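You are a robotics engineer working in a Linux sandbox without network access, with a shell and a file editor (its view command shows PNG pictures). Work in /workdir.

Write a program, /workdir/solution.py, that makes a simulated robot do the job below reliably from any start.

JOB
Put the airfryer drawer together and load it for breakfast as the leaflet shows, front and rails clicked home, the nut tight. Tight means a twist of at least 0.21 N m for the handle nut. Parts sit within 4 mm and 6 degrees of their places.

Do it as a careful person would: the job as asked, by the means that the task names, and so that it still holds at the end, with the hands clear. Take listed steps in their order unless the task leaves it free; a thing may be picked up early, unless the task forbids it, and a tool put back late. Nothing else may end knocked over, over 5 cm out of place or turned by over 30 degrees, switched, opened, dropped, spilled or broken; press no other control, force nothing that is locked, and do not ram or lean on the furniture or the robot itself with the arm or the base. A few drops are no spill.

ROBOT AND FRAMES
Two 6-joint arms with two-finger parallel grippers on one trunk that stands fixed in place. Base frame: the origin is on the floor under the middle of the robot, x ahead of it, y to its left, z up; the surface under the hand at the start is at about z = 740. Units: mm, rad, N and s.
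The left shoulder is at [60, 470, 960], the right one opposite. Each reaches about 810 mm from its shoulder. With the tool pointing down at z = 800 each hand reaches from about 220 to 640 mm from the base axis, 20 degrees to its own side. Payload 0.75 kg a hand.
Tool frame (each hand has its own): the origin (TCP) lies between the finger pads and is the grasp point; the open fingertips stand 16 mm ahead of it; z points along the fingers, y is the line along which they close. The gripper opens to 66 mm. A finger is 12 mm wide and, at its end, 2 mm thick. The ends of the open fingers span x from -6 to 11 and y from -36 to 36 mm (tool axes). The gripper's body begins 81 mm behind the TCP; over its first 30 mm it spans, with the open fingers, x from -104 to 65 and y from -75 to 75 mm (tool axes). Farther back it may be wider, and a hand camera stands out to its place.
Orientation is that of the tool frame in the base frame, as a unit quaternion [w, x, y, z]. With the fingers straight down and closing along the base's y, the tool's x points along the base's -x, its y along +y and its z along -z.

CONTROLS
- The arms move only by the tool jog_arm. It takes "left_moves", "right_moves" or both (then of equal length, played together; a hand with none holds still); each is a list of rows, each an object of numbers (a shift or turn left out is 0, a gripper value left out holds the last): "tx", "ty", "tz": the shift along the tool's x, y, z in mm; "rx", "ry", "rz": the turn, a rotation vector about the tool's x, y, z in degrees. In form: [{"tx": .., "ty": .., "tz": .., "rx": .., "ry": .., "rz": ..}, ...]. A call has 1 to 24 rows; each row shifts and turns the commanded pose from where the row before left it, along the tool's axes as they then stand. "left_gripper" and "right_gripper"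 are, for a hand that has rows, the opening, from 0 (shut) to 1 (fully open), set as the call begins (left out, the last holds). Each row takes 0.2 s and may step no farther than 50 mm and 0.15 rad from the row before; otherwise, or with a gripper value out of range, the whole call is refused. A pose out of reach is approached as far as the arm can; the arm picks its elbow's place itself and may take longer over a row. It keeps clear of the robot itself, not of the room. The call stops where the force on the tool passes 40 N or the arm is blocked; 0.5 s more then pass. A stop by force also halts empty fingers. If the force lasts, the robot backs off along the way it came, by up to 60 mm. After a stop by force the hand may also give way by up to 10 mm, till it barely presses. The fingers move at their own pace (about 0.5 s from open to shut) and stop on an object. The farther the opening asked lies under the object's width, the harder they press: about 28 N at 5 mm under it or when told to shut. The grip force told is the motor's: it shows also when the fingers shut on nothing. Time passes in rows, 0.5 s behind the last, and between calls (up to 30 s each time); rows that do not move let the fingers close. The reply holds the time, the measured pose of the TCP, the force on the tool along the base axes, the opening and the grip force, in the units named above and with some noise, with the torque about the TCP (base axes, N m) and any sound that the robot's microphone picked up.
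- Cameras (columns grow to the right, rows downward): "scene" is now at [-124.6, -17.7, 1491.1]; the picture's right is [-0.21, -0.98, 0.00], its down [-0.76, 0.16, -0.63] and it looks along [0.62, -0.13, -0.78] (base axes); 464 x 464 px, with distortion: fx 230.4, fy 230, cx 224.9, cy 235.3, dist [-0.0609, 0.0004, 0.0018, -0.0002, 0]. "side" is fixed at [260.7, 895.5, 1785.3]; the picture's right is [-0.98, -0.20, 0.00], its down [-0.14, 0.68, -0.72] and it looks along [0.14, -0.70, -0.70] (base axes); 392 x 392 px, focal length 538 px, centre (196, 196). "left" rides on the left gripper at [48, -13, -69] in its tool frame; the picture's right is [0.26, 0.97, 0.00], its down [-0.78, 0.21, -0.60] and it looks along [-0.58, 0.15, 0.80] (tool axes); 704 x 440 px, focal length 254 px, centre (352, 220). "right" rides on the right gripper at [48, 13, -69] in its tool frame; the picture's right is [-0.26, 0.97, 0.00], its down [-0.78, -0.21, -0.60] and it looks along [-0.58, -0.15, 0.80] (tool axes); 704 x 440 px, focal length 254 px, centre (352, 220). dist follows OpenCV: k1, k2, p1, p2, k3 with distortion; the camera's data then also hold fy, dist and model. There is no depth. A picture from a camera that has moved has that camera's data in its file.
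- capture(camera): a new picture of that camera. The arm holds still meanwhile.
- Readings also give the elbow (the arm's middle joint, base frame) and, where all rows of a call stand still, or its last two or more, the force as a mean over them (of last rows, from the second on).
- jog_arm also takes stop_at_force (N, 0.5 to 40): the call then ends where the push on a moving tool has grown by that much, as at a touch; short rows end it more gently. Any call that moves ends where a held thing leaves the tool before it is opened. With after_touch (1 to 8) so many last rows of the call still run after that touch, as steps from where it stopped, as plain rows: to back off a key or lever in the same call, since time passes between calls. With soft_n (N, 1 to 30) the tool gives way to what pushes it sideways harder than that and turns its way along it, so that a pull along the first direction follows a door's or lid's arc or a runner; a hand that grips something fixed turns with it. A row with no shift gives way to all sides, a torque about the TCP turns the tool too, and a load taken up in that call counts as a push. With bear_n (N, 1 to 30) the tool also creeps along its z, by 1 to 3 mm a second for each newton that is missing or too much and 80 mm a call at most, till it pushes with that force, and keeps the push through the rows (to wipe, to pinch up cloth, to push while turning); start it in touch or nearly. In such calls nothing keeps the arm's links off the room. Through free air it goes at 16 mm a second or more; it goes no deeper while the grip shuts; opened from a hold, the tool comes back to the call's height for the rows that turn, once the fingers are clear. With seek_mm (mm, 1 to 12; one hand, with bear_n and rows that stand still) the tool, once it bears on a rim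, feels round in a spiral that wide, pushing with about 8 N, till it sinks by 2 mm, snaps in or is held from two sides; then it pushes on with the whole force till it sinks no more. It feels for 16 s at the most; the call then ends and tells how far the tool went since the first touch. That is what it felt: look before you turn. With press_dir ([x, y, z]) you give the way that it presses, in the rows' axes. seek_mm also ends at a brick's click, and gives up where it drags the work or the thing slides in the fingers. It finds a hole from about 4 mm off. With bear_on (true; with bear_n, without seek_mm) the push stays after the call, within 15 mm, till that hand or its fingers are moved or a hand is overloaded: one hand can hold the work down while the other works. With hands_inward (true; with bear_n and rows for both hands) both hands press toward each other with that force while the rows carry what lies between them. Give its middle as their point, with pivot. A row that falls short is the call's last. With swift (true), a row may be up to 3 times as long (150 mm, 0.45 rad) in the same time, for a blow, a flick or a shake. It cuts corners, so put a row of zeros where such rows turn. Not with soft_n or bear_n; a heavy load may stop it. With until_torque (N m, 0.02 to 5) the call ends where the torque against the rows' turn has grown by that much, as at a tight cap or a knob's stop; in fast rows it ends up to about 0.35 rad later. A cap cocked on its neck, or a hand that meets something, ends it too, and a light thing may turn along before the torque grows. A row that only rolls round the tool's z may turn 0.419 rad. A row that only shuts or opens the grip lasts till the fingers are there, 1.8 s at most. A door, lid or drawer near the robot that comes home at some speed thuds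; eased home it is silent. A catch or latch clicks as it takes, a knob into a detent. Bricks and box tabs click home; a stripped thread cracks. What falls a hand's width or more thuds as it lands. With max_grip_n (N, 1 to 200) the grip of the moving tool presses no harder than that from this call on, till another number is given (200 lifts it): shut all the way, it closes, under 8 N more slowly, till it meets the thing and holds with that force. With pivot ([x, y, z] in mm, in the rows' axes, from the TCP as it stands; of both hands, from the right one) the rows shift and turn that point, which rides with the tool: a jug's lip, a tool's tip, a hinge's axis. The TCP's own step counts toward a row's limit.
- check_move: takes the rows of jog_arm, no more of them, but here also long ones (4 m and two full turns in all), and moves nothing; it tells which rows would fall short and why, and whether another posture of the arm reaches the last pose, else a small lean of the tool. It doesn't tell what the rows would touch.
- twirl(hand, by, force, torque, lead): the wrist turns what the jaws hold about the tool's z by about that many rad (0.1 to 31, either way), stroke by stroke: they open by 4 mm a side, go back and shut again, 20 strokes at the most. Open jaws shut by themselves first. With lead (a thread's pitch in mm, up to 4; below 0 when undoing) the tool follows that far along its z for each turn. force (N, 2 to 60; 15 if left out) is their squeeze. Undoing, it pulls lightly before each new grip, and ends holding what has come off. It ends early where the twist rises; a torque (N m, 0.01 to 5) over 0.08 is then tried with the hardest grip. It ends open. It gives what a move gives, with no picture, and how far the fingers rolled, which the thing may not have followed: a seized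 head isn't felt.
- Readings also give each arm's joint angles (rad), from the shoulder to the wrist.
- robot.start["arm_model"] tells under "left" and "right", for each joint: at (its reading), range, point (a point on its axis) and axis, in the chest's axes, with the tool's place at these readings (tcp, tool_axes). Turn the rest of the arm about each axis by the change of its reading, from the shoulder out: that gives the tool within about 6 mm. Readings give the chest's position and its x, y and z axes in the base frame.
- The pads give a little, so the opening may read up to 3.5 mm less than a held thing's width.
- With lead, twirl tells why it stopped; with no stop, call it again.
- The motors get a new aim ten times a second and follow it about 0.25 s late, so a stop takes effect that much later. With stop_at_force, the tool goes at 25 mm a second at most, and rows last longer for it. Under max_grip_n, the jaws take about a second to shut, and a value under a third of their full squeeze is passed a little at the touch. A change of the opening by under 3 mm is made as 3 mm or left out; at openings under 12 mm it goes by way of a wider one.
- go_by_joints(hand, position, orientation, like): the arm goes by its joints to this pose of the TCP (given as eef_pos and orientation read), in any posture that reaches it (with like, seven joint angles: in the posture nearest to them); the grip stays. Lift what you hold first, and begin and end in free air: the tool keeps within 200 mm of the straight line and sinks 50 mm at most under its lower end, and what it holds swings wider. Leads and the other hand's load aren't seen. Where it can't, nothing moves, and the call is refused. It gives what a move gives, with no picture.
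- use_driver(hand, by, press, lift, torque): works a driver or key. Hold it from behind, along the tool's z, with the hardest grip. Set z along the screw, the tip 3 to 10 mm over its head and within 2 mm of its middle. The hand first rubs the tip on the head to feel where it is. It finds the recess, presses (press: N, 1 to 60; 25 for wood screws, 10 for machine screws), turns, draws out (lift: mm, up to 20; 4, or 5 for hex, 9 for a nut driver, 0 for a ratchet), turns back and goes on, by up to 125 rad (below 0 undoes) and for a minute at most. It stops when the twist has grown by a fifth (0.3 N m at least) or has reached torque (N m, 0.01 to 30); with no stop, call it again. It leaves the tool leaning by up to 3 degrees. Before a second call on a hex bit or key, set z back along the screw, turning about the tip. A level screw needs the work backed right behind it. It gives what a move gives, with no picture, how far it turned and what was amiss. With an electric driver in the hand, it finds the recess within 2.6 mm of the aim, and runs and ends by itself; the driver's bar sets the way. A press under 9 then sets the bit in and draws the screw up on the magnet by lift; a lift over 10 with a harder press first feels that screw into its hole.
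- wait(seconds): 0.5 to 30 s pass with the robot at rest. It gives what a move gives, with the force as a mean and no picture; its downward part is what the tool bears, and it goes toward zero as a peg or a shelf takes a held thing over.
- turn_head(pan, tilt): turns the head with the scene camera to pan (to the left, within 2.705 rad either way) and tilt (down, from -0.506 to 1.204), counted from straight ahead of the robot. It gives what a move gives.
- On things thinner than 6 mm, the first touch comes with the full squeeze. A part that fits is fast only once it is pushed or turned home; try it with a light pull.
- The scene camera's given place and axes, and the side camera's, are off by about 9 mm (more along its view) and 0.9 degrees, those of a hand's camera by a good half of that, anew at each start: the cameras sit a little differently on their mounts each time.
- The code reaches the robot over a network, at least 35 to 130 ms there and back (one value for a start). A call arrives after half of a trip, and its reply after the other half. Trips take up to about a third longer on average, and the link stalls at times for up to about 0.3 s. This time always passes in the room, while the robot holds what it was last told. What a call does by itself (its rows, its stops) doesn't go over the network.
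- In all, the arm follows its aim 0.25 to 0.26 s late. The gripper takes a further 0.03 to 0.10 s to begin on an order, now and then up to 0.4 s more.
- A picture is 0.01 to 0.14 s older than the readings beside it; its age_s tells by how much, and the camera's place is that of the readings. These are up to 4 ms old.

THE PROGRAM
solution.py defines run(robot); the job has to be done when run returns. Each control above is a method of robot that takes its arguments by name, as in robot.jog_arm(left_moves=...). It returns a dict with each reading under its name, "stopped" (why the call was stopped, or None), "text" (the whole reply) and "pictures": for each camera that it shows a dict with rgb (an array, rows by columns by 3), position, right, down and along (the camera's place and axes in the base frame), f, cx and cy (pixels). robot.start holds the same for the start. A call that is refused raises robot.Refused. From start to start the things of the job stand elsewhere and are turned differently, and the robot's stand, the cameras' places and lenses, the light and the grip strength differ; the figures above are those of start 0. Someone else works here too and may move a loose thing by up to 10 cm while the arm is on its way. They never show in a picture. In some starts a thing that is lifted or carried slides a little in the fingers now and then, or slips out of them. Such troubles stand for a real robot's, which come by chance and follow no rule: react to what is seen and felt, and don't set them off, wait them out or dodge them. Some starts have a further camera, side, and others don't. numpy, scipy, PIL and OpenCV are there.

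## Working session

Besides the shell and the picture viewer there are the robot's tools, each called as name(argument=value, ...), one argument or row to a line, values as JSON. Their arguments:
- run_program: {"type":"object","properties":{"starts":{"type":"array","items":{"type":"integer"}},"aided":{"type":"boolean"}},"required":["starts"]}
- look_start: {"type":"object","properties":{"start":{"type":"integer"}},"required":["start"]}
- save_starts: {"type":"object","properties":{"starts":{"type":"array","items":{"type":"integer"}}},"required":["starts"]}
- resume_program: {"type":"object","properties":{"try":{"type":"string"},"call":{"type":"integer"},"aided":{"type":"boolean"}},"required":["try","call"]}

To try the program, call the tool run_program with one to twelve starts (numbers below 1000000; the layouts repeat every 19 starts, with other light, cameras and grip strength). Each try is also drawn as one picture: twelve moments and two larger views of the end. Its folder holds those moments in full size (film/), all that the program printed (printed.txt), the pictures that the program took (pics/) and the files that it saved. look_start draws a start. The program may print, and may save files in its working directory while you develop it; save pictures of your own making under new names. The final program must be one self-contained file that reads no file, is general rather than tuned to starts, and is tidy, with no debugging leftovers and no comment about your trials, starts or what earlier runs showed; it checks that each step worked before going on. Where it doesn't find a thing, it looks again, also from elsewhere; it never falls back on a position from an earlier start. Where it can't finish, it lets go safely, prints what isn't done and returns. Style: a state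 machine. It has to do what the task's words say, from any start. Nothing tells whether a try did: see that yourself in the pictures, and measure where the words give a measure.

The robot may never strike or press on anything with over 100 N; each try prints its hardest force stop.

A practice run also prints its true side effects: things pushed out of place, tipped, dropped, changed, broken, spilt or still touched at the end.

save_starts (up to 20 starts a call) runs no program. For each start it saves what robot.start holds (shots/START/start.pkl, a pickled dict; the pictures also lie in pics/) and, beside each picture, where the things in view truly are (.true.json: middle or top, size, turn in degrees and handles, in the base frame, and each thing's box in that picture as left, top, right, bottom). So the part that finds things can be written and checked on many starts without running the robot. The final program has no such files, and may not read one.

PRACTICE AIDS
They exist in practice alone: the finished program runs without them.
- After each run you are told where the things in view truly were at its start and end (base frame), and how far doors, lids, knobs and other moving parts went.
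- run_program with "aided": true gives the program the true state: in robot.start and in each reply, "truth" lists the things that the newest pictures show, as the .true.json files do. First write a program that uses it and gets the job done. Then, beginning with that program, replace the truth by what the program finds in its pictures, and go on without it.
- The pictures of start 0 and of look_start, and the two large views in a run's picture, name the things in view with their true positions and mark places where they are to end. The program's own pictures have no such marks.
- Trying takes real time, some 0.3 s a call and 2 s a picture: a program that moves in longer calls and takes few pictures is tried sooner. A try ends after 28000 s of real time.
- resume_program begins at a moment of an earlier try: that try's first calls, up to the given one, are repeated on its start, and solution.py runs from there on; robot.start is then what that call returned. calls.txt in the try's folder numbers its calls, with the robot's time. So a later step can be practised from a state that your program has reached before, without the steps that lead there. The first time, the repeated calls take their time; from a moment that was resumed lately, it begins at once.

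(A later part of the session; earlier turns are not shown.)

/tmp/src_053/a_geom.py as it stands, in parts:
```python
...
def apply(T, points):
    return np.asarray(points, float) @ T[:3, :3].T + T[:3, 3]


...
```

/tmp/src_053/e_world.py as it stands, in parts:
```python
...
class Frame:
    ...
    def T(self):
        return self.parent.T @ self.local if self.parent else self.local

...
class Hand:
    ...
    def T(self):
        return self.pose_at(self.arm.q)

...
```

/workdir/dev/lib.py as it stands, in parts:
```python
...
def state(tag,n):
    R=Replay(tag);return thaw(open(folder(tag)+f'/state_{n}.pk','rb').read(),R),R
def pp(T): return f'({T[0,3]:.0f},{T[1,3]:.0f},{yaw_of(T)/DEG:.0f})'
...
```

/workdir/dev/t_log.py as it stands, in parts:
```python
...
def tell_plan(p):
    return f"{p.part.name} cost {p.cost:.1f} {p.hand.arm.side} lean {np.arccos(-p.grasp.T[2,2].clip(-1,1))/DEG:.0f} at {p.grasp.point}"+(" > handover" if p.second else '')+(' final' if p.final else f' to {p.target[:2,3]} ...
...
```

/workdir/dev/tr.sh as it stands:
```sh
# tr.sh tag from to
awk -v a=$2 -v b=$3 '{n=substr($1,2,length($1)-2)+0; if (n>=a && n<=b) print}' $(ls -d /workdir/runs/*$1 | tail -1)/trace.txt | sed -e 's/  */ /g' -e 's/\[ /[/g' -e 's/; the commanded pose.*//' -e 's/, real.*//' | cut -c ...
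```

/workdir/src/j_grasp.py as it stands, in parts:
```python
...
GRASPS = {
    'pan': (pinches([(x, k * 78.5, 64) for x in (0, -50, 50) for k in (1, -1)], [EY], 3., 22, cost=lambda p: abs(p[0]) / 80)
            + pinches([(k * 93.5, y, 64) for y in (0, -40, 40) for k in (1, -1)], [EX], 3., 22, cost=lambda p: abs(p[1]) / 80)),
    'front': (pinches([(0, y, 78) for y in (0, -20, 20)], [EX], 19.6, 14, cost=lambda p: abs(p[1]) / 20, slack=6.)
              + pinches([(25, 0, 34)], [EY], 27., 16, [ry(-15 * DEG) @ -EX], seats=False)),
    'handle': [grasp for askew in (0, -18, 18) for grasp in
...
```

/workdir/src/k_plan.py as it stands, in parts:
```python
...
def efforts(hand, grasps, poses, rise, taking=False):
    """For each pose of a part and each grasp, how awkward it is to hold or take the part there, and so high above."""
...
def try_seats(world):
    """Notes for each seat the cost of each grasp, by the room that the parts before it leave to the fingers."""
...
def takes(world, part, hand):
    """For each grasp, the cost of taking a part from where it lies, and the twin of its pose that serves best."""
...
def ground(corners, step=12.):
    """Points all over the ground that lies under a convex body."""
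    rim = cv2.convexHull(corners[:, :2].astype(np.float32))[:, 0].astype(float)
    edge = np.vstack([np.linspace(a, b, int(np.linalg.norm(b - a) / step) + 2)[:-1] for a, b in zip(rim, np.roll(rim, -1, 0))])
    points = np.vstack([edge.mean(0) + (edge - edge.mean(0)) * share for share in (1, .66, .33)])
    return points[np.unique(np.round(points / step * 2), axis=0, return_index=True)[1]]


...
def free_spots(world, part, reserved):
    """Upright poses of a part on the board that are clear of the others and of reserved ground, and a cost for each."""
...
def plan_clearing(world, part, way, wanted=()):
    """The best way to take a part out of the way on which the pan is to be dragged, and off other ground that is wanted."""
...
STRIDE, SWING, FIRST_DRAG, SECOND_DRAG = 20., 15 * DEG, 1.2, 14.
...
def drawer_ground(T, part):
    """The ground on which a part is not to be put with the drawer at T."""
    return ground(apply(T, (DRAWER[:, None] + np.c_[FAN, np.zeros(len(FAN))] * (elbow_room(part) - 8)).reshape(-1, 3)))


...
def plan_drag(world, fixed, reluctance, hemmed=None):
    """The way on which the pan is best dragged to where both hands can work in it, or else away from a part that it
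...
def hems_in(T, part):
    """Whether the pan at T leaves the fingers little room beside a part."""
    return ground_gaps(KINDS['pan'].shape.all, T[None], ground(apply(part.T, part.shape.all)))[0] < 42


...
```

View /workdir/runs/054_start429/film.png

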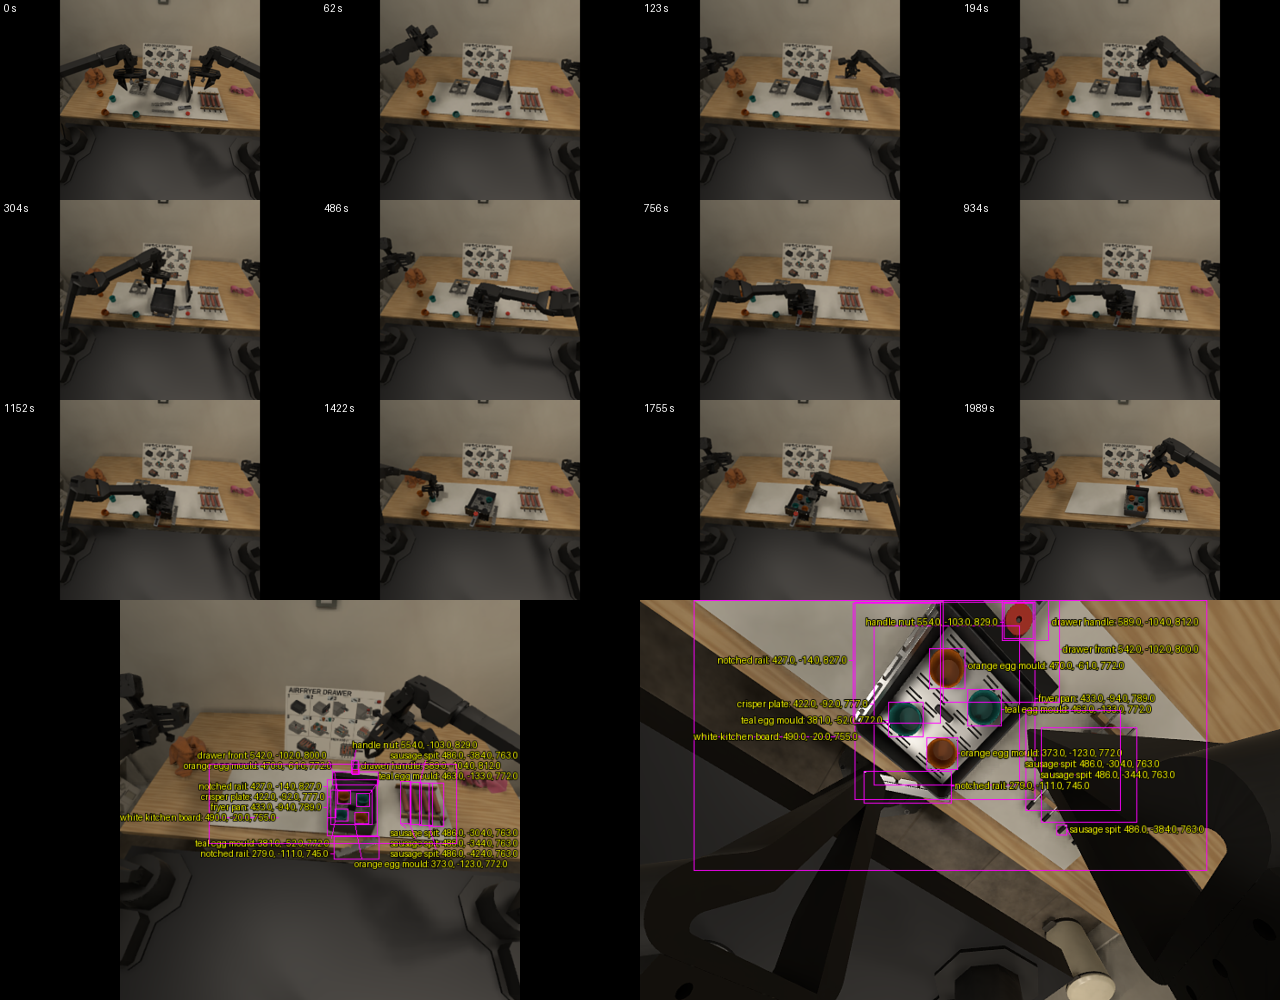

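```bash
cd /workdir/dev; export OMP_NUM_THREADS=1 OPENBLAS_NUM_THREADS=1 PYTHONPATH=.:$PYTHONPATH
cat > tmp.py <<'E'
from lib import *
for n in (33,54,85,127,132,134,140,159,292,672):
    job,R=state('054_start429',n);w=job.world
    print(n,job.state.__name__,[(pp(r.T),r.found,r.doubted,round(r.T[2,2])) for r in w.rails],pp(w.pan.T))
    if n==85:
        way,b=plan_drag(w,[w.board],FIRST_DRAG);print([pp(T) for T in way],b)
E
python3 tmp.py; sh tr.sh 054_start429 54 160 150 | head -50; sed -n '1,215p' ../src/h_find.py
```

```text
33 find_ledge [('(354,-2,90)', True, False, 1), ('(411,7,97)', True, False, 0)] (567,-47,72)
54 decide [('(629,-388,89)', True, False, 1), ('(412,7,97)', True, np.False_, 0)] (567,-47,72)
85 decide [('(629,-389,89)', True, np.False_, 1), ('(412,8,97)', True, np.False_, 0)] (586,-45,87)
['(586,-45,87)', '(566,-45,87)', '(546,-25,102)', '(526,-25,102)', '(506,-25,102)', '(486,-25,117)', '(466,-5,132)', '(446,-5,147)', '(446,-5,162)', '(426,-5,177)'] [<lib.Thing object at 0x7f9401af7e50>]
127 decide [('(629,-389,89)', True, np.False_, 1), ('(412,8,97)', True, np.True_, 0)] (423,0,177)
132 decide [('(629,-389,89)', True, np.False_, 1), ('(412,8,97)', True, np.True_, 0)] (431,-1,173)
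134 decide [('(629,-389,89)', True, np.False_, 1), ('(412,8,97)', False, False, 0)] (431,-2,173)
140 decide [('(629,-389,89)', True, np.False_, 1), ('(412,8,97)', False, False, 0)] (431,-1,173)
159 find_ledge [('(630,-389,89)', True, np.False_, 1), ('(802,-32,10)', True, False, 0)] (431,0,174)
292 decide [('(630,-389,89)', True, np.False_, 1), ('(803,-31,10)', True, np.True_, 0)] (432,-0,173)
672 decide [('(631,-389,89)', True, np.False_, 1), ('(1033,-50,10)', True, False, 1)] (419,5,168)
[54] look r board:0.84/29 front:0.76/29 spit:0.74/36 rail:0.69/133 
[54] == arrange (135 s
[54] == arrange (135 s
[54] == drag (135 s
[58] look r pan:0.67/33 front:0.81/53 spit:0.82/32 spit:0.83/27 spit:0.81/37 
[60] look r pan:0.68/27 front:0.85/53 
[68] closed 2.8 [-0.2 -0. 0.1] rot[-0. 0. 0.]
[70] look r pan:0.61/16 grip [-0.4 0.3 0.4] rot[0.1 0.3 -1. ] w2.8
[72] look r pan:0.67/15 rail:0.80/27 grip [-0.3 0.3 0.4] rot[-0.3 0.3 -2.2] w3.0
[74] look r pan:0.63/14 rail:0.80/26 grip [-0.1 0.5 0.4] rot[0.7 -0. -0.1] w2.8
[76] look r pan:0.66/15 rail:0.80/27 grip [-0.1 0.4 0.6] rot[1.6 0.2 1. ] w2.8
[78] look r pan:0.69/15 rail:0.81/29 grip [-0.3 0.4 0.4] rot[1.5 -0. 1.4] w3.0
[80] look r pan:0.65/16 rail:0.81/32 grip [-0.4 0.2 0.3] rot[1.9 -0.2 1.2] w3.0
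[82] == search pan (178 s
[85] look r board:0.83/51 pan:0.83/57 front:0.76/34 plate:0.77/31 spit:0.79/26 spit:0.82/29 spit:0.80/28 spit:0.82/31 handle:0.70/35 rail:0.84/41 
[85] == arrange (184 s
[85] == arrange (184 s
[85] == drag (184 s
[89] look r pan:0.64/45 front:0.83/47 rail:0.75/44 
[91] look r pan:0.65/43 front:0.83/31 rail:0.78/42 
[95] closed 2.8 [0.7 -0. -0.1] rot[-0. -0.2 0. ]
[97] look r pan:0.57/31 grip [0.7 -0.1 0.2] rot[-0.5 -1. -0.7] w2.8
[99] look r pan:0.57/31 rail:0.79/31 grip [0.6 -0.2 1. ] rot[-3.3 -0.7 -6.4] w4.1
[101] look r pan:0.66/31 grip [0.6 -0.3 1.2] rot[-2.7 -1.1 -4.3] w3.7
[103] look r pan:0.71/31 grip [0.6 -0.3 1.2] rot[-2.5 -1.1 -3.2] w3.2
[105] look r pan:0.65/32 front:0.77/35 grip [0.7 -0. 1.5] rot[-1.6 -1.1 -2.1] w3.0
[107] look r pan:0.64/31 front:0.78/26 grip [1. -0.9 1.1] rot[-3.1 -1.4 -5. ] w4.1
[109] look r pan:0.31/31 grip [0.5 -0.7 1.2] rot[-3.5 -1.5 -6.1] w3.0
[111] look r pan:0.59/30 grip [0.5 -0.5 1.5] rot[0.1 -1.6 -0.7] w2.8
[113] look r pan:0.60/30 grip [0.7 -1.5 0.7] rot[-0.7 -1.9 -1.4] w3.0
[115] look r pan:0.55/29 grip [0.9 -1.3 -0.5] rot[-0.3 -2.1 -1.8] w3.0
[117] look r pan:0.62/30 rail:0.20/30 grip [1.4 -1.3 -0.1] rot[-1.6 -1.9 -3.4] w3.9
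[119] look r pan:0.60/31 rail:0.24/27 grip [1.6 -1.8 -0.5] rot[-3.6 -2. -5.7] w4.8
[121] look r pan:0.51/30 rail:0.24/26 grip [2. -1.7 -1.5] rot[0.3 -1.9 -0.5] w3.0
[123] look r pan:0.56/31 rail:0.21/26 grip [2.3 -1.8 -2.3] rot[1. -1.9 0.4] w3.0
[125] look r pan:0.61/30 rail:0.21/27 grip [2.5 -2. -2.5] rot[0.3 -1.9 -0.6] w3.0
[127] == search pan (245 s
[132] look l board:0.86/40 pan:0.75/85 rail:0.15/53 
[132] == search rail (259 s
[134] look l board:0.85/42 pan:0.83/87 plate:0.77/28 mould:0.80/26 rail:0.11/67 
[134] == search rail (263 s
[140] look r board:0.84/56 pan:0.78/89 spit:0.75/28 spit:0.79/26 spit:0.81/30 handle:0.76/36 
[140] == search rail (280 s
[140] == survey (280 s
[159] == find_ledge (334 s
[159] == arrange (334 s
[159] == fetch front cost 1.5 right lean 0 at [0. 0. 78.] final (334 s
# ---------------------------------------------------------------- following and finding things in pictures

FAIR, SURE = .58, .73
HALF_TURN = pose(R=rz(np.pi))


def nudged(poses, d):
    """Many poses, each with its own nudge."""
    out = np.array(np.broadcast_to(poses, (len(d), 4, 4)))
    out[:, :3, :3] = Rotation.from_rotvec(d[:, 3:]).as_matrix() @ out[:, :3, :3]
    out[:, :3, 3] += d[:, :3]
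    return out


def distinct(points, scores, apart, most):
    """The indices of the best few that lie apart from each other; points has a row of numbers for each."""
    order, chosen = np.argsort(-scores), []
    while len(order) and len(chosen) < most:
        chosen.append(order[0])
        order = order[np.linalg.norm(points[order] - points[order[0]], axis=1) > apart]
    return np.array(chosen, int)


def best_fit(known, picture, edges, starts, doubt):
    """Fits from each of several starts, and keeps the fit with the most support."""
    before, results = (known.x, known.P), []
    for start in starts:
        known.x, known.P = before[0].copy(), before[1].copy()
        support = fit(known, picture, edges, start, doubt)
        results.append((sum(support[f] * edges[f].weight.sum() for f in edges), known.x, known.P, support))
    _, known.x, known.P, support = max(results, key=lambda result: result[0])
    return support


def acquire(world, picture, edges):
    """Fits edges that may be far off, all by the same motion: many such motions are tried first."""
    known, C = world.known, picture.camera.T
    G = next(iter(edges)).motion() - picture.camera.motion()
    S = G @ known.P @ G.T + np.diag(spread(.01, .001) ** 2)
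    root = np.linalg.cholesky(S)
    room = Edges.joined([e.moved(pose(-CENTRE) @ frame.T) for frame, e in edges.items()]).thinned(90)
    draws = world.rng.normal(size=(4000, 6)) * 1.2
    for blur, step in ((9, .45), (6, .3), (4, .2), (3, .12), (2, 0)):
        scores = picture.match(room, inv(C) @ nudged(pose(CENTRE), draws @ root.T), blur) - .004 * np.sum(draws ** 2, 1)
        best = draws[distinct(draws, scores, .8, 25 if step else 3)]
        draws = np.vstack([best, np.repeat(best, 60, 0) + world.rng.normal(size=(60 * len(best), 6)) * step])
    return best_fit(known, picture, edges, [known.x + known.P @ G.T @ np.linalg.solve(S, root @ d) for d in best], 2.5)


def regain(world, picture, root, sigma, enough=1.):
    """Seeks a part or a hand that may have shifted by sigma, with all that rides on it, unless it has enough support.
    Keeps the new fit if that is the better one, and tells the support."""
    def in_view():
        edges = {thing: world.in_view(picture, thing) for thing in world.things if thing is root or thing.rides_on(root)}
        return {thing: e for thing, e in edges.items() if e.weight.sum() > 6}

    def mean(support):
        return sum(support[thing] * e.weight.sum() for thing, e in edges.items()) / max(1, sum(e.weight.sum() for e in edges.values()))

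    known, edges = world.known, in_view()
    before, old = (known.x.copy(), known.P.copy()), mean({thing: support_of(picture, thing, e) for thing, e in edges.items()})
    if not edges or old > enough:
        return old
    root.loosen(sigma)
    acquire(world, picture, edges)
    edges = in_view()
    new = mean(fit(known, picture, edges, doubt=1.5)) if edges else 0.
    if new < old + .06:
        known.x, known.P = before
    return max(old, new)


def support_of(picture, frame, edges):
    return float(np.average(Trace(picture, frame, edges, 3).pull(np.zeros(len(edges)), .8)[1], weights=edges.weight))


def track(world, picture):
    """Fits all that a picture should show, and tells the support for each such thing. If they don't fit well,
    it tries what comes of doubting the camera's place."""
    known, results = world.known, []
    before = known.x.copy(), known.P.copy()
    for doubted in (False, True):
        if doubted:
            known.x, known.P = before
            picture.camera.parent.loosen(spread(7., 1.5))
        seen = register(world, picture)
        loose = [sighting for thing, sighting in seen.items() if not thing.carried]
        evidence, amount = sum(each.evidence for each in loose), sum(each.amount for each in loose)
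        results.append((evidence - doubted * (4 + .03 * amount), known.x, known.P, seen))
        if evidence >= .27 * amount or picture.camera.parent is None:
            break
    _, known.x, known.P, seen = max(results, key=lambda result: result[0])
    if picture.camera.parent and world.board in seen and seen[world.board].share > FAIR:
        world.allow_for_shove(picture.camera.parent)
    return seen


def register(world, picture):
    def in_view():
        edges = {thing: world.in_view(picture, thing) for thing in world.things}
        return {thing: e for thing, e in edges.items() if e.weight.sum() > 6}

    known, edges = world.known, in_view()
    loose = {thing: e for thing, e in edges.items() if not thing.carried}
    if not loose or min(Trace(picture, thing, e).doubt(known.P) for thing, e in loose.items()) < 3.5:
        return settle_on(known, picture, edges, None)
    before = known.x.copy(), known.P.copy()
    acquire(world, picture, loose)
    start, edges = known.x, in_view()
    known.x, known.P = before
    return settle_on(known, picture, edges, 2., start)


def settle_on(known, picture, edges, doubt, start=None):
    """Fits edges, leaving out the things that get no support."""
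    before, seen = (known.x.copy(), known.P.copy()), {}
    while edges:
        support = fit(known, picture, edges, start, doubt)
        seen.update({thing: Sighting(share, edges[thing].weight.sum()) for thing, share in support.items()})
        if min(support.values()) > .4:
            break
        known.x, known.P = before[0].copy(), before[1].copy()
        edges = {thing: e for thing, e in edges.items() if support[thing] > .4}
    return seen


class Sighting:
    """What share of a thing's edges a picture bore out, and how much edge there was to see."""

    def __init__(self, share, amount):
        self.share, self.amount, self.evidence = share, amount, (share - .45) * amount


def on_top(world, kind, rest, x, y, yaw):
    """The poses of a part that lies at these places: on the board, on the table, or across the board's edge."""
    n, B = len(x), world.board.T
    poses = nudged(rest, np.c_[np.zeros((n, 5)), yaw])
    poses[:, :3, 3] = Rotation.from_rotvec(np.outer(yaw, UP)).apply(rest[:3, 3]) + np.c_[x, y, np.full(n, BOARD_TOP)]
    local = apply(inv(B), np.c_[x, y, np.full(n, BOARD_TOP)])[:, :2]
    axis = np.argmax(np.abs(local) - BOARD_HALF, 1)
    beyond = np.max(np.abs(local) - BOARD_HALF, 1)
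    out = B[:3, axis].T * np.sign(local[np.arange(n), axis])[:, None]
    corners = apply(rest, kind.shape.all)
    foot = Rotation.from_rotvec(np.outer(-yaw, UP)).apply(out) @ corners[corners[:, 2] < 3].T
    step = BOARD_TOP - TABLE_TOP
    across = (beyond > 0) & (beyond + foot.min(1) < 0)
    tilt = np.where(across, np.arcsin(step / np.maximum(beyond + foot.max(1), 2 * step)), 0)
    hinge = np.c_[x, y, np.full(n, BOARD_TOP)] - out * beyond[:, None]
    turn = Rotation.from_rotvec(np.cross(UP, out) * tilt[:, None])
    poses[:, :3, :3], poses[:, :3, 3] = turn.as_matrix() @ poses[:, :3, :3], hinge + turn.apply(poses[:, :3, 3] - hinge)
    poses[:, 2, 3] -= step * ((beyond > 0) & ~across)
    if kind is KINDS['spit']:
        poses[:, 2, 3] += RACK_RISE * (np.abs(local - RACK_MIDDLE) < RACK_HALF).all(1)
    return poses


def at_rest(world, part):
    """The pose in which a part comes to stand that is let go upright."""
    x, y, _ = part.middle[:, None]
    return on_top(world, part.kind, part.kind.rests[0][0], x, y, np.array([yaw_of(part.T)]))[0]


def resting_doubt(world, thing, T):
    """How unsure a part's pose is that was just seen or put there; near the board's edge it may be tilted."""
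    corners = apply(inv(world.board.T) @ T, thing.shape.all)
    beyond = np.max(np.abs(corners[:, :2]) - BOARD_HALF, 1)
    if beyond.min() < 8 and beyond.max() > -3:
        return spread((4, 4, 2), (*[min(8, 300 / thing.shape.radius)] * 2, 4))
    return spread((4, 4, .3), (.5, .5, 4))


def rate(picture, kind, poses, blur):
    """How well a part matches a picture in each of many poses."""
    seen_as = inv(picture.camera.T) @ poses
    eyes = -np.einsum('nji,nj->ni', seen_as[:, :3, :3], seen_as[:, :3, 3]) - kind.middle
    keys = np.round(np.c_[unit(eyes) * 3.5, 2 * np.log(np.linalg.norm(eyes, axis=1))]).astype(int)
    keys, group = np.unique(keys, axis=0, return_inverse=True)
    scores = np.zeros(len(poses))
    for k, key in enumerate(map(tuple, keys)):
        if key not in kind.shape.views:
            eye = kind.middle + unit(np.add(key[:3], .01)) * np.exp(key[3] / 2)
            kind.shape.views[key] = edges_of(kind.shape, eye, 100.).thinned(56)
        members = np.flatnonzero(group.ravel() == k)
        scores[members] = picture.match(kind.shape.views[key], seen_as[members], blur)
    return scores


def coloured(picture, thing, poses):
    """Whether most spots of a part are in plain view, and have its colour, in each of many poses."""
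    seen_as = inv(picture.camera.T) @ poses
    X = thing.kind.spots @ seen_as[:, :3, :3].transpose(0, 2, 1) + seen_as[:, None, :3, 3]
    uv = picture.project(X)
    free = picture.free(uv) & (X[..., 2] > 30)
    right = picture.shows(thing.colour, uv) & free
    return (free.mean(1) > .55) & (right.sum(1) >= .7 * free.sum(1))


def candidates(world, picture, thing, centre, radius):
    """The few poses within radius of centre in which a part matches a picture best."""
    kind, found = thing.kind, []
    scale = np.linalg.norm(picture.camera.T[:3, 3] - centre) / picture.focal[0]
    step = np.clip(kind.shape.radius / 8, 5, 12) * np.clip(scale, .7, 1.3)
    grid = np.mgrid[-radius:radius + 1:step, -radius:radius + 1:step].reshape(2, -1).T
    grid = grid[np.linalg.norm(grid, axis=1) <= radius] + centre[:2]
    for rest, period in kind.rests:
        turn = 1.2 * step / kind.shape.radius
        inside = np.c_[grid, np.full(len(grid), BOARD_TOP + apply(rest, kind.spots.mean(0))[2])]
        X = apply(inv(picture.camera.T), inside)
        near = grid[picture.free(picture.project(X)) & (X[:, 2] > 30) & picture.shows(thing.colour, picture.project(X), 3)]
        yaws = np.arange(0, max(period, 1e-3), turn)
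        draws = np.c_[np.repeat(near, len(yaws), 0), np.tile(yaws, len(near))]
        for shrink, most in ((.5, 30), (.3, 12), (.15, 6), (0, 3)):
            if not len(draws):
                break
            poses = on_top(world, kind, rest, *draws.T)
```

```bash
cd /workdir/dev; export OMP_NUM_THREADS=1 OPENBLAS_NUM_THREADS=1 PYTHONPATH=.:$PYTHONPATH
sed -n '215,341p' ../src/h_find.py
cat > tmp.py <<'E'
from lib import *
job,R=state('054_start429',54);w=job.world;try_seats(w)
for n in (54,85):
    job,R=state('054_start429',n);w=job.world;try_seats(w)
    print(n,[(p.name,p.stuck,p.detours) for p in w.parts if p.stuck or p.detours],job.fixed)
    way,b=plan_drag(w,job.fixed,FIRST_DRAG);print([pp(T) for T in way],[x.name+pp(x.T) for x in b])
    r=w.rails[1];G=GRASPS['rail']
    for h in w.hands.values():
        c=takes(w,r,h)[0];print(h.arm.side,[(G[g].point,round(float(x),1)) for g,x in enumerate(c) if np.isfinite(x)][:8])
    print(plan_clearing(w,r,way))
    way,b=plan_drag(w,job.fixed+[r],FIRST_DRAG);print([pp(T) for T in way],[x.name+pp(x.T) for x in b])
    way,b=plan_drag(w,job.fixed,FIRST_DRAG,r);print('hemmed',hems_in(w.pan.T,r),[pp(T) for T in way],[x.name+pp(x.T) for x in b])
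E
python3 tmp.py
```

```text
            poses = on_top(world, kind, rest, *draws.T)
            right = coloured(picture, thing, poses)
            draws, poses = draws[right], poses[right]
            if not len(draws):
                break
            scores = rate(picture, kind, poses, max(1.3, 1.3 * shrink * step / scale))
            cycle = draws[:, 2] * 2 * np.pi / max(period, 1e-3) * (period > 0)
            best = distinct(np.c_[draws[:, :2], 30 * np.cos(cycle), 30 * np.sin(cycle)], scores, 1.5 * step, most)
            if not shrink:
                found += [(scores[k], poses[k]) for k in best]
            noise = world.rng.normal(size=(40 * len(best), 3)) * shrink * [step, step, turn * (period > 0)]
            draws = np.vstack([draws[best], np.repeat(draws[best], 40, 0) + noise])
    found.sort(key=lambda each: -each[0])
    return [T for score, T in found[:4] if score > max(.36, found[0][0] - .2)]


def try_poses(world, picture, thing, poses, least=FAIR, doubt=resting_doubt, parent=None, plain=.55):
    """Fits a part from each of some poses, and keeps the best fit, if that is a good one."""
    known, others = world.known, [other for other in world.things if other not in (thing, world.board) and not other.rides_on(thing)]
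    before, results = (known.x.copy(), known.P.copy(), thing.nominal, thing.parent, thing.found), []
    for T in poses:
        thing.put(T if parent is None else inv(parent.T) @ T, doubt(world, thing, T), parent)
        edges = world.in_view(picture, thing)
        whole = edges_of(thing.shape, apply(inv(T), picture.camera.T[:3, 3]), picture.focal[0]).weight.sum()
        if edges.weight.sum() > max(5, plain * whole):
            sighting = Sighting(fit(known, picture, {thing: edges}, doubt=2.5)[thing], edges.weight.sum())
            rivals = [other for other in others if parent is None and gap(thing.shape, thing.T, other.shape, other.T, 0) < -3]
            if sighting.share > least and all(other.best.share < min(SURE, sighting.share) for other in rivals):
                results.append((sighting, rivals, (known.x.copy(), known.P.copy(), thing.nominal, parent, True)))
        known.x, known.P = before[0].copy(), before[1].copy()
    sighting, rivals, state = max(results, key=lambda result: result[0].evidence, default=(None, [], before))
    known.x, known.P, thing.nominal, thing.parent, thing.found = state
    thing.best = sighting or thing.best
    for other in rivals:
        other.found = False
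    return sighting


def find(world, picture, thing, centre, radius, least=FAIR):
    """Searches a picture for a part that lies within radius of centre, and has at least so much support."""
    picture.blind = blind_spots(world, picture, thing)
    poses = candidates(world, picture, thing, centre, radius)
    picture.blind = None
    if thing.votes:
        poses = [T if abs(wrap(yaw_of(T) - yaw_of(thing.T))) < np.pi / 2 else T @ HALF_TURN for T in poses]
    if thing.found and np.linalg.norm(thing.middle[:2] - centre[:2]) < radius:
        poses = [thing.T] + [T for T in poses if not thing.kind.alike(T, thing.T)]
    return try_poses(world, picture, thing, poses, least)


def blind_spots(world, picture, but):
    """The pixels that are taken by the hands and by known parts."""
    C, mask = picture.camera.T, np.zeros(picture.size[::-1], np.uint8)
    bodies = [(thing.shape, thing.T) for thing in world.parts
              if thing.found and thing is not but and (thing.parent or thing.best.share >= SURE or thing.kind is getattr(but, 'kind', None))]
    for hand in world.hands.values():
        bodies += hand.bodies()[:2 if picture.camera is hand.camera else 4]
    for shape, T in bodies:
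        for corners in shape.corners:
            X = apply(inv(C) @ T, corners)
            if X[:, 2].max() > 20:
                X[:, 2] = np.maximum(X[:, 2], 3)
                cv2.fillConvexPoly(mask, cv2.convexHull(np.clip(picture.project(X), -9e3, 9e3).astype(np.int32)), 1)
    return mask > 0


def take_white(world, picture):
    """Tells a picture the colour of the board in it."""
    grid = np.mgrid[-440:441:20, -155:156:20, 0:1].reshape(3, -1).T
    X = apply(inv(picture.camera.T) @ world.board.T, grid)
    picture.blind = blind_spots(world, picture, None)
    uv = picture.project(X)
    colours = picture.colour_at(uv[picture.free(uv) & (X[:, 2] > 30)])
    picture.blind = None
    if len(colours) > 15:
        picture.camera.white = np.median(colours[colours.min(1) >= np.median(colours.min(1))], 0)


def weigh_ends(world, picture, part):
    """Lets a picture vote on which end of a part has the badge, and turns the part round if the votes are for that."""
    badge, C = part.kind.badge, picture.camera.T
    if badge is None or not part.found or (part is world.pan and world.front.parent is part):
        return
    picture.blind = blind_spots(world, picture, part)
    for vote, T in ((1, part.T), (-1, part.T @ HALF_TURN)):
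        X = apply(inv(C) @ T, badge)
        uv = picture.project(X)
        plain = picture.free(uv) & (X[:, 2] > 30)
        if part is world.pan:
            plain &= ~part.shape.hides(apply(HALF_TURN @ inv(T), C[:3, 3]), apply(HALF_TURN, badge), 4.)
        dark = picture.shows('charcoal' if part is world.pan else 'black', uv[plain], int(part is not world.pan))
        part.votes = min(4., part.votes + vote * (2 * dark.sum() - len(dark)) / len(badge))
    picture.blind = None
    if part.votes < 0:
        part.nominal, part.votes = part.nominal @ HALF_TURN, -part.votes


def find_board(world, picture):
    """The board lies across the robot's view, with its rack on the right."""
    known, board = world.known, world.board
    x, y, yaw = (a.ravel() for a in np.mgrid[340:640:10, -340:300:14, -112:-67:2.5])
    poses = nudged(pose((0, 0, BOARD_TOP)), np.c_[x, y, np.zeros((len(x), 3)), yaw * DEG])
    edges = edges_of(board.shape, np.array([0, -600., 700.]), 100.).thinned(80)
    scores = picture.match(edges, inv(picture.camera.T) @ poses, 3.)
    before, results = (known.x.copy(), known.P.copy()), []
    for k in distinct(np.c_[x, y, 7 * yaw], scores, 30, 6):
        board.put(poses[k], spread((30, 30, .1), (.03, .03, 3)))
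        share = fit(known, picture, {board: world.in_view(picture, board)}, doubt=4.)[board]
        results.append((share, known.x, known.P, poses[k]))
        known.x, known.P = before[0].copy(), before[1].copy()
    share, known.x, known.P, board.nominal = max(results, key=lambda result: result[0])
    return share


def take_stock(world, picture, parts):
    """Checks loose parts against a picture, and searches it for those that are missing or in doubt."""
    seen = track(world, picture)
    take_white(world, picture)
    middle = world.board.T[:3, 3] if picture.camera.parent is None else np.r_[picture.camera.T[:2, 3], BOARD_TOP]
    for part in parts:
        if part in seen and seen[part].amount > .8 * part.best.amount:
            if not find(world, picture, part, part.middle, 25) and seen[part].share < .5:
                part.found = False
        if not part.found or part.best.share < SURE:
            find(world, picture, part, middle, 560, part.best.share + .06 if part.found else FAIR)
    for part in world.parts if picture.camera.parent else [world.pan]:
        weigh_ends(world, picture, part)
54 [('rail', 0, 1)] [<lib.Thing object at 0x7fe7e2b06550>]
['(567,-47,72)', '(547,-27,72)', '(527,-27,87)', '(507,-27,102)', '(487,-27,117)', '(467,-7,132)', '(447,-7,147)', '(447,-7,162)', '(427,-7,177)'] ['rail(412,7,97)']
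left [(array([40. ,  2.5, 13. ]), 0.1), (array([40. ,  2.5, 13. ]), 0.4), (array([-40. ,  -2.5,  13. ]), 0.1), (array([-40. ,  -2.5,  13. ]), 0.4)]
right []
None
['(567,-47,72)', '(547,-27,72)', '(527,-27,87)', '(507,-27,102)', '(487,-27,117)', '(467,-7,132)', '(447,-7,147)', '(447,-7,162)', '(427,-7,177)'] []
hemmed True ['(567,-47,72)', '(567,-47,87)', '(587,-47,87)'] []
85 [('rail', 0, 1), ('rail', 1, 0)] [<lib.Thing object at 0x7fe7e0797550>]
['(586,-45,87)', '(566,-45,87)', '(546,-25,102)', '(526,-25,102)', '(506,-25,102)', '(486,-25,117)', '(466,-5,132)', '(446,-5,147)', '(446,-5,162)', '(426,-5,177)'] ['rail(412,8,97)']
left [(array([40. ,  2.5, 13. ]), 0.0), (array([40. ,  2.5, 13. ]), 0.1), (array([40. ,  2.5, 13. ]), 0.4), (array([40. ,  2.5, 13. ]), 0.3), (array([-40. ,  -2.5,  13. ]), 0.0), (array([-40. ,  -2.5,  13. ]), 0.1), (array([-40. ,  -2.5,  13. ]), 0.4), (array([-40. ,  -2.5,  13. ]), 0.3)]
right []
None
['(586,-45,87)', '(566,-45,87)', '(546,-25,102)', '(526,-25,102)', '(506,-25,102)', '(486,-25,117)', '(466,-5,132)', '(446,-5,147)', '(446,-5,162)', '(426,-5,177)'] []
hemmed False ['(586,-45,87)'] []
```

```bash
cd /workdir/dev; export OMP_NUM_THREADS=1 OPENBLAS_NUM_THREADS=1 PYTHONPATH=.:$PYTHONPATH
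cat > tmp.py <<'E'
from lib import *
for n in (33,54,85):
    job,R=state('054_start429',n);w=job.world;try_seats(w)
    way,b=plan_drag(w,job.fixed,FIRST_DRAG)
    part=w.rails[1];G=GRASPS['rail']
    reserved = np.vstack([ground(apply(T, w.pan.shape.all), 25) for T in way] + [drawer_ground(way[-1], part)])
    spots,costs=free_spots(w,part,reserved)
    print(n,len(spots),[int(np.isfinite(efforts(h,G,spots,35)[:,:88].min(1)).sum()) for h in w.hands.values()],np.histogram(spots[:,1,3],range(-600,601,200))[0])
    h=w.hands['right'];ok=np.isfinite(efforts(h,G,spots,35)[:,:88].min(1));print([(pp(T),round(c,1)) for T,c in zip(spots[ok][:5],costs[ok])])
    p=plan_clearing(w,part,way);print(p and tell_plan(p))
print([(p.name,pp(p.T)) for p in w.parts])
E
python3 tmp.py; grep -h "fetch rail" ../runs/054_start448/trace.txt ../runs/053_start429/trace.txt | cut -c1-110; sed -n '100,144p' ../src/c_parts.py
```

```text
33 400 [399, 1] [  0   1   0   0 399   0]
[('(626,-390,90)', np.float64(0.0))]
None
54 400 [400, 0] [  0   0   0   0 400   0]
[]
None
85 400 [400, 0] [  0   0   0   0 399   1]
[]
None
[('pan', '(586,-45,87)'), ('front', '(542,-193,-90)'), ('plate', '(597,204,173)'), ('nut', '(349,-182,0)'), ('teal mould', '(314,183,1)'), ('teal mould', '(432,395,-1)'), ('orange mould', '(312,412,-0)'), ('orange mould', '(485,522,0)'), ('spit', '(481,-428,-90)'), ('spit', '(481,-348,-90)'), ('spit', '(481,-388,-90)'), ('spit', '(481,-308,-90)'), ('handle', '(394,-130,-77)'), ('rail', '(629,-389,89)'), ('rail', '(412,8,97)')]
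[32] == fetch rail cost 5.8 left lean 10 at [ 0.  0. 11.] to [511.6 347.2] (86 s, real 207, cpu 35)
[58] == fetch rail cost 10.6 left lean 90 at [-40.   -2.5  13. ] > handover to [ 351.5 -308.7] (140 s, real 25
[809] == fetch rail cost 0.0 right lean 0 at [ 0.  0. 11.] final (1337 s, real 1366, cpu 135)
[879] == fetch rail cost 0.1 left lean 0 at [ 0.  0. 11.] final (1421 s, real 1467, cpu 150)
[33] == fetch rail cost 4.6 left lean 0 at [ 0.  0. 11.] to [505.6 358.7] (94 s, real 224, cpu 39)
[58] == fetch rail cost 10.5 left lean 90 at [40.   2.5 13. ] > handover to [ 619.6 -400. ] (152 s, real 291, 
[1120] == fetch rail cost 0.3 right lean 0 at [ 0.  0. 11.] final (1928 s, real 1768, cpu 228)
[1186] == fetch rail cost 3.2 right lean 0 at [ 0.   0.  24.5] final (2019 s, real 1845, cpu 240)
[1214] == fetch rail cost 0.1 left lean 0 at [ 0.  0. 11.] final (2072 s, real 1890, cpu 249)
                         [(-4.02, .21, 14), (-19.67, 4.48, -30), (-1, 0, 0)],
                         [(6.86, 2.66, 14), (14.69, 19.72, -25), (1, 0, 0)],
                         [(.78, 2.21, -5), (6.51, 4.86, -33), (1, 0, 0)],
                         [(-1.05, 2.24, -5), (-9.85, 4.59, -30), (-1, 0, 0)]])


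class Kind:
    """What is known beforehand of a kind of part.

    spots are points inside it, which have its colour in any picture; rests are the turns in which it can lie on a
    top, each with the period of its look about the vertical (0 where it is round). Some parts look the same from
    both ends but for a dark patch at one of them: badge holds points on that. Round parts have an axis."""

    def __init__(self, name, shape, spots=(), rests=(), middle=None, badge=None, axis=None):
        self.name, self.shape, self.spots, self.badge = name, shape, np.array(spots, float).reshape(-1, 3), badge
        self.middle, self.axis = shape.centre if middle is None else np.array(middle, float), axis
        self.rests = []
        for R, period in rests:
            foot = R @ self.middle * [1, 1, 0] + UP * (shape.all @ R[2]).min()
            self.rests.append((pose(-foot, R), period * DEG))
        self.period = self.rests[0][1] if rests else 2 * np.pi
        self.twins = [pose(R=rz(a)) for a in np.arange(0, 6.28, self.period or np.pi / 12)]
        self.passable = name in ('front', 'handle', 'rail', 'spit')

    def alike(self, A, B, within=3.):
        """Whether two poses put the part in about the same place."""
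        ends = self.shape.centre + np.eye(3) * self.shape.radius / 3
        return min(np.linalg.norm(apply(A @ twin, ends) - apply(B, ends), axis=1).max() for twin in self.twins) < within


UPRIGHT = np.eye(3)
KINDS = {kind.name: kind for kind in (
    Kind('board', board_shape()),
    Kind('pan', pan_shape(), [(x, y, 30) for x in (-70, 0, 70) for y in (-55, 0, 55)], [(UPRIGHT, 360)], (0, 0, 30),
         np.mgrid[104:115:5, -20:21:5, 10:11].reshape(3, -1).T),
    Kind('front', front_shape(), [(0, y, z) for y in (-65, 0, 65) for z in (15, 55)],
         [(UPRIGHT, 360), (ry(-90 * DEG), 360), (ry(38.5 * DEG), 360), (ry(106.5 * DEG), 360)], (0, 0, 42)),
    Kind('handle', handle_shape(), [(x, 0, 9) for x in (12, 25, 45, 65, 78)], [(UPRIGHT, 360)]),
    Kind('nut', nut_shape(), [(x, y, 9) for x in (-7, 7) for y in (-7, 7)], [(UPRIGHT, 0)], axis=UP),
    Kind('plate', plate_shape(), [(0, y, z) for y in (-7, 7) for z in (28, 40)], [(UPRIGHT, 180)]),
    Kind('mould', mould_shape(), [(x, y, z) for x, y, z in ((0, 0, 8), (12, 0, 30), (-12, 0, 30), (0, 12, 30), (0, -12, 30))],
         [(UPRIGHT, 0)], axis=UP),
    Kind('rail', rail_shape(), [(x, 0, 9) for x in (-70, -35, 0, 35, 70)], [(UPRIGHT, 180), (rx(90 * DEG), 360)]),
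    Kind('spit', spit_shape(), [(0, y, 0) for y in (-44, -22, 0, 22, 44)], [(UPRIGHT, 360)], (0, 0, 0),
         np.mgrid[0:1, -105:-94:2, 0:1].reshape(3, -1).T, EY))}
```

```bash
cd /workdir/runs; for f in 04[7-9]*/trace.txt 05*/trace.txt; do n=$(grep -E "==" $f | awk '{print $3}' | uniq -c | awk '$2=="arrange" && $1>1' | wc -l); [ $n -gt 0 ] && echo -n "${f%/*}:$n "; done; echo; grep -n "BOARD_HALF\b.*=\|TABLE_TOP.*=" ../src/c_parts.py; sed -n 62,119p ../src/g_world.py
```

```text
047_start301:1 054_start429:2 
3:TABLE_TOP, BOARD_TOP = 740., 748.
4:BOARD_HALF = np.array([450., 165.])
    def room(self, bodies, obstacles, enough=30., need=-np.inf):
        """How far bodies keep from obstacles, the table and what stands behind the board."""
        corners = np.vstack([apply(T, shape.all) for shape, T in bodies])
        least = min(enough, corners[:, 2].min() - TABLE_TOP)
        if self.board.found:
            behind = apply(inv(self.board.T), corners)
            least = min(least, np.min(BOARD_HALF[1] + 95 + .3 * behind[:, 2] - behind[:, 1]))
        return least_gap(bodies, obstacles, least, need)

    def clear(self, bodies, obstacles, need):
        return self.room(bodies, obstacles, need, need) >= need

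    # pictures

    def take(self, hand=None):
        """A picture from a hand's camera, or from the head's."""
        name = hand.arm.side if hand else 'scene'
        data = self.rig.call('capture', camera=name)['pictures'][name]
        C = pose(data['position'], square_up(np.c_[data['right'], data['down'], data['along']]))
        if hand:
            hand.see(C)
        elif self.scene_camera is None:
            self.scene_camera = Camera(self.known, C, spread(9., .8))
        for each in self.hands.values():
            each.catch_up()
        camera = hand.camera if hand else self.scene_camera
        camera.picture = Picture(data, camera)
        return camera.picture

    def in_view(self, picture, thing):
        """The edges of a thing that a picture should show."""
        C, T = picture.camera.T, thing.T
        edges = edges_of(thing.shape, apply(inv(T), C[:3, 3]), picture.focal[0])
        X = apply(inv(C) @ T, edges.point)
        edges = edges.pick((X[:, 2] > 25) & picture.within(picture.project(X)))
        blinds = [(other.shape, other.T, -.25) for other in self.things if other is not thing]
        for hand in self.hands.values():
            blinds += [(shape, B, 1.) for shape, B in hand.bodies()[:2 if picture.camera is hand.camera else 4]]
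        for shape, B, margin in blinds:
            if len(edges):
                edges = edges.pick(~shape.hides(apply(inv(B), C[:3, 3]), apply(inv(B) @ T, edges.point), margin))
        return edges.thinned(260) if len(edges) else edges

    def views(self, hand, target, distance, heights=(90, 75, 60), rolls=range(0, 360, 20)):
        """Poses of the tool from which its camera has target clear of the fingers, with their joint angles."""
        aim = unit(hand.camera.local[:3, :3] @ AIM_PIXEL)
        side = unit(np.cross(aim, UP))
        for height in heights:
            for bearing in range(0, 360, 30) if height < 90 else (0,):
                out = rz(bearing * DEG) @ ry(-height * DEG)[:, 0]
                level = rz(bearing * DEG)[:, 1]
                R0 = np.c_[-out, level, np.cross(-out, level)] @ np.c_[aim, side, np.cross(aim, side)].T
                for roll in rolls:
                    R = rot(out * roll * DEG) @ R0
                    T = pose(target + out * distance - R @ hand.camera.local[:3, 3], R)
                    q = hand.joints_for(T)
                    if hand.arm.reaches(T, q, 8):
                        yield T, q, (height, bearing)
```

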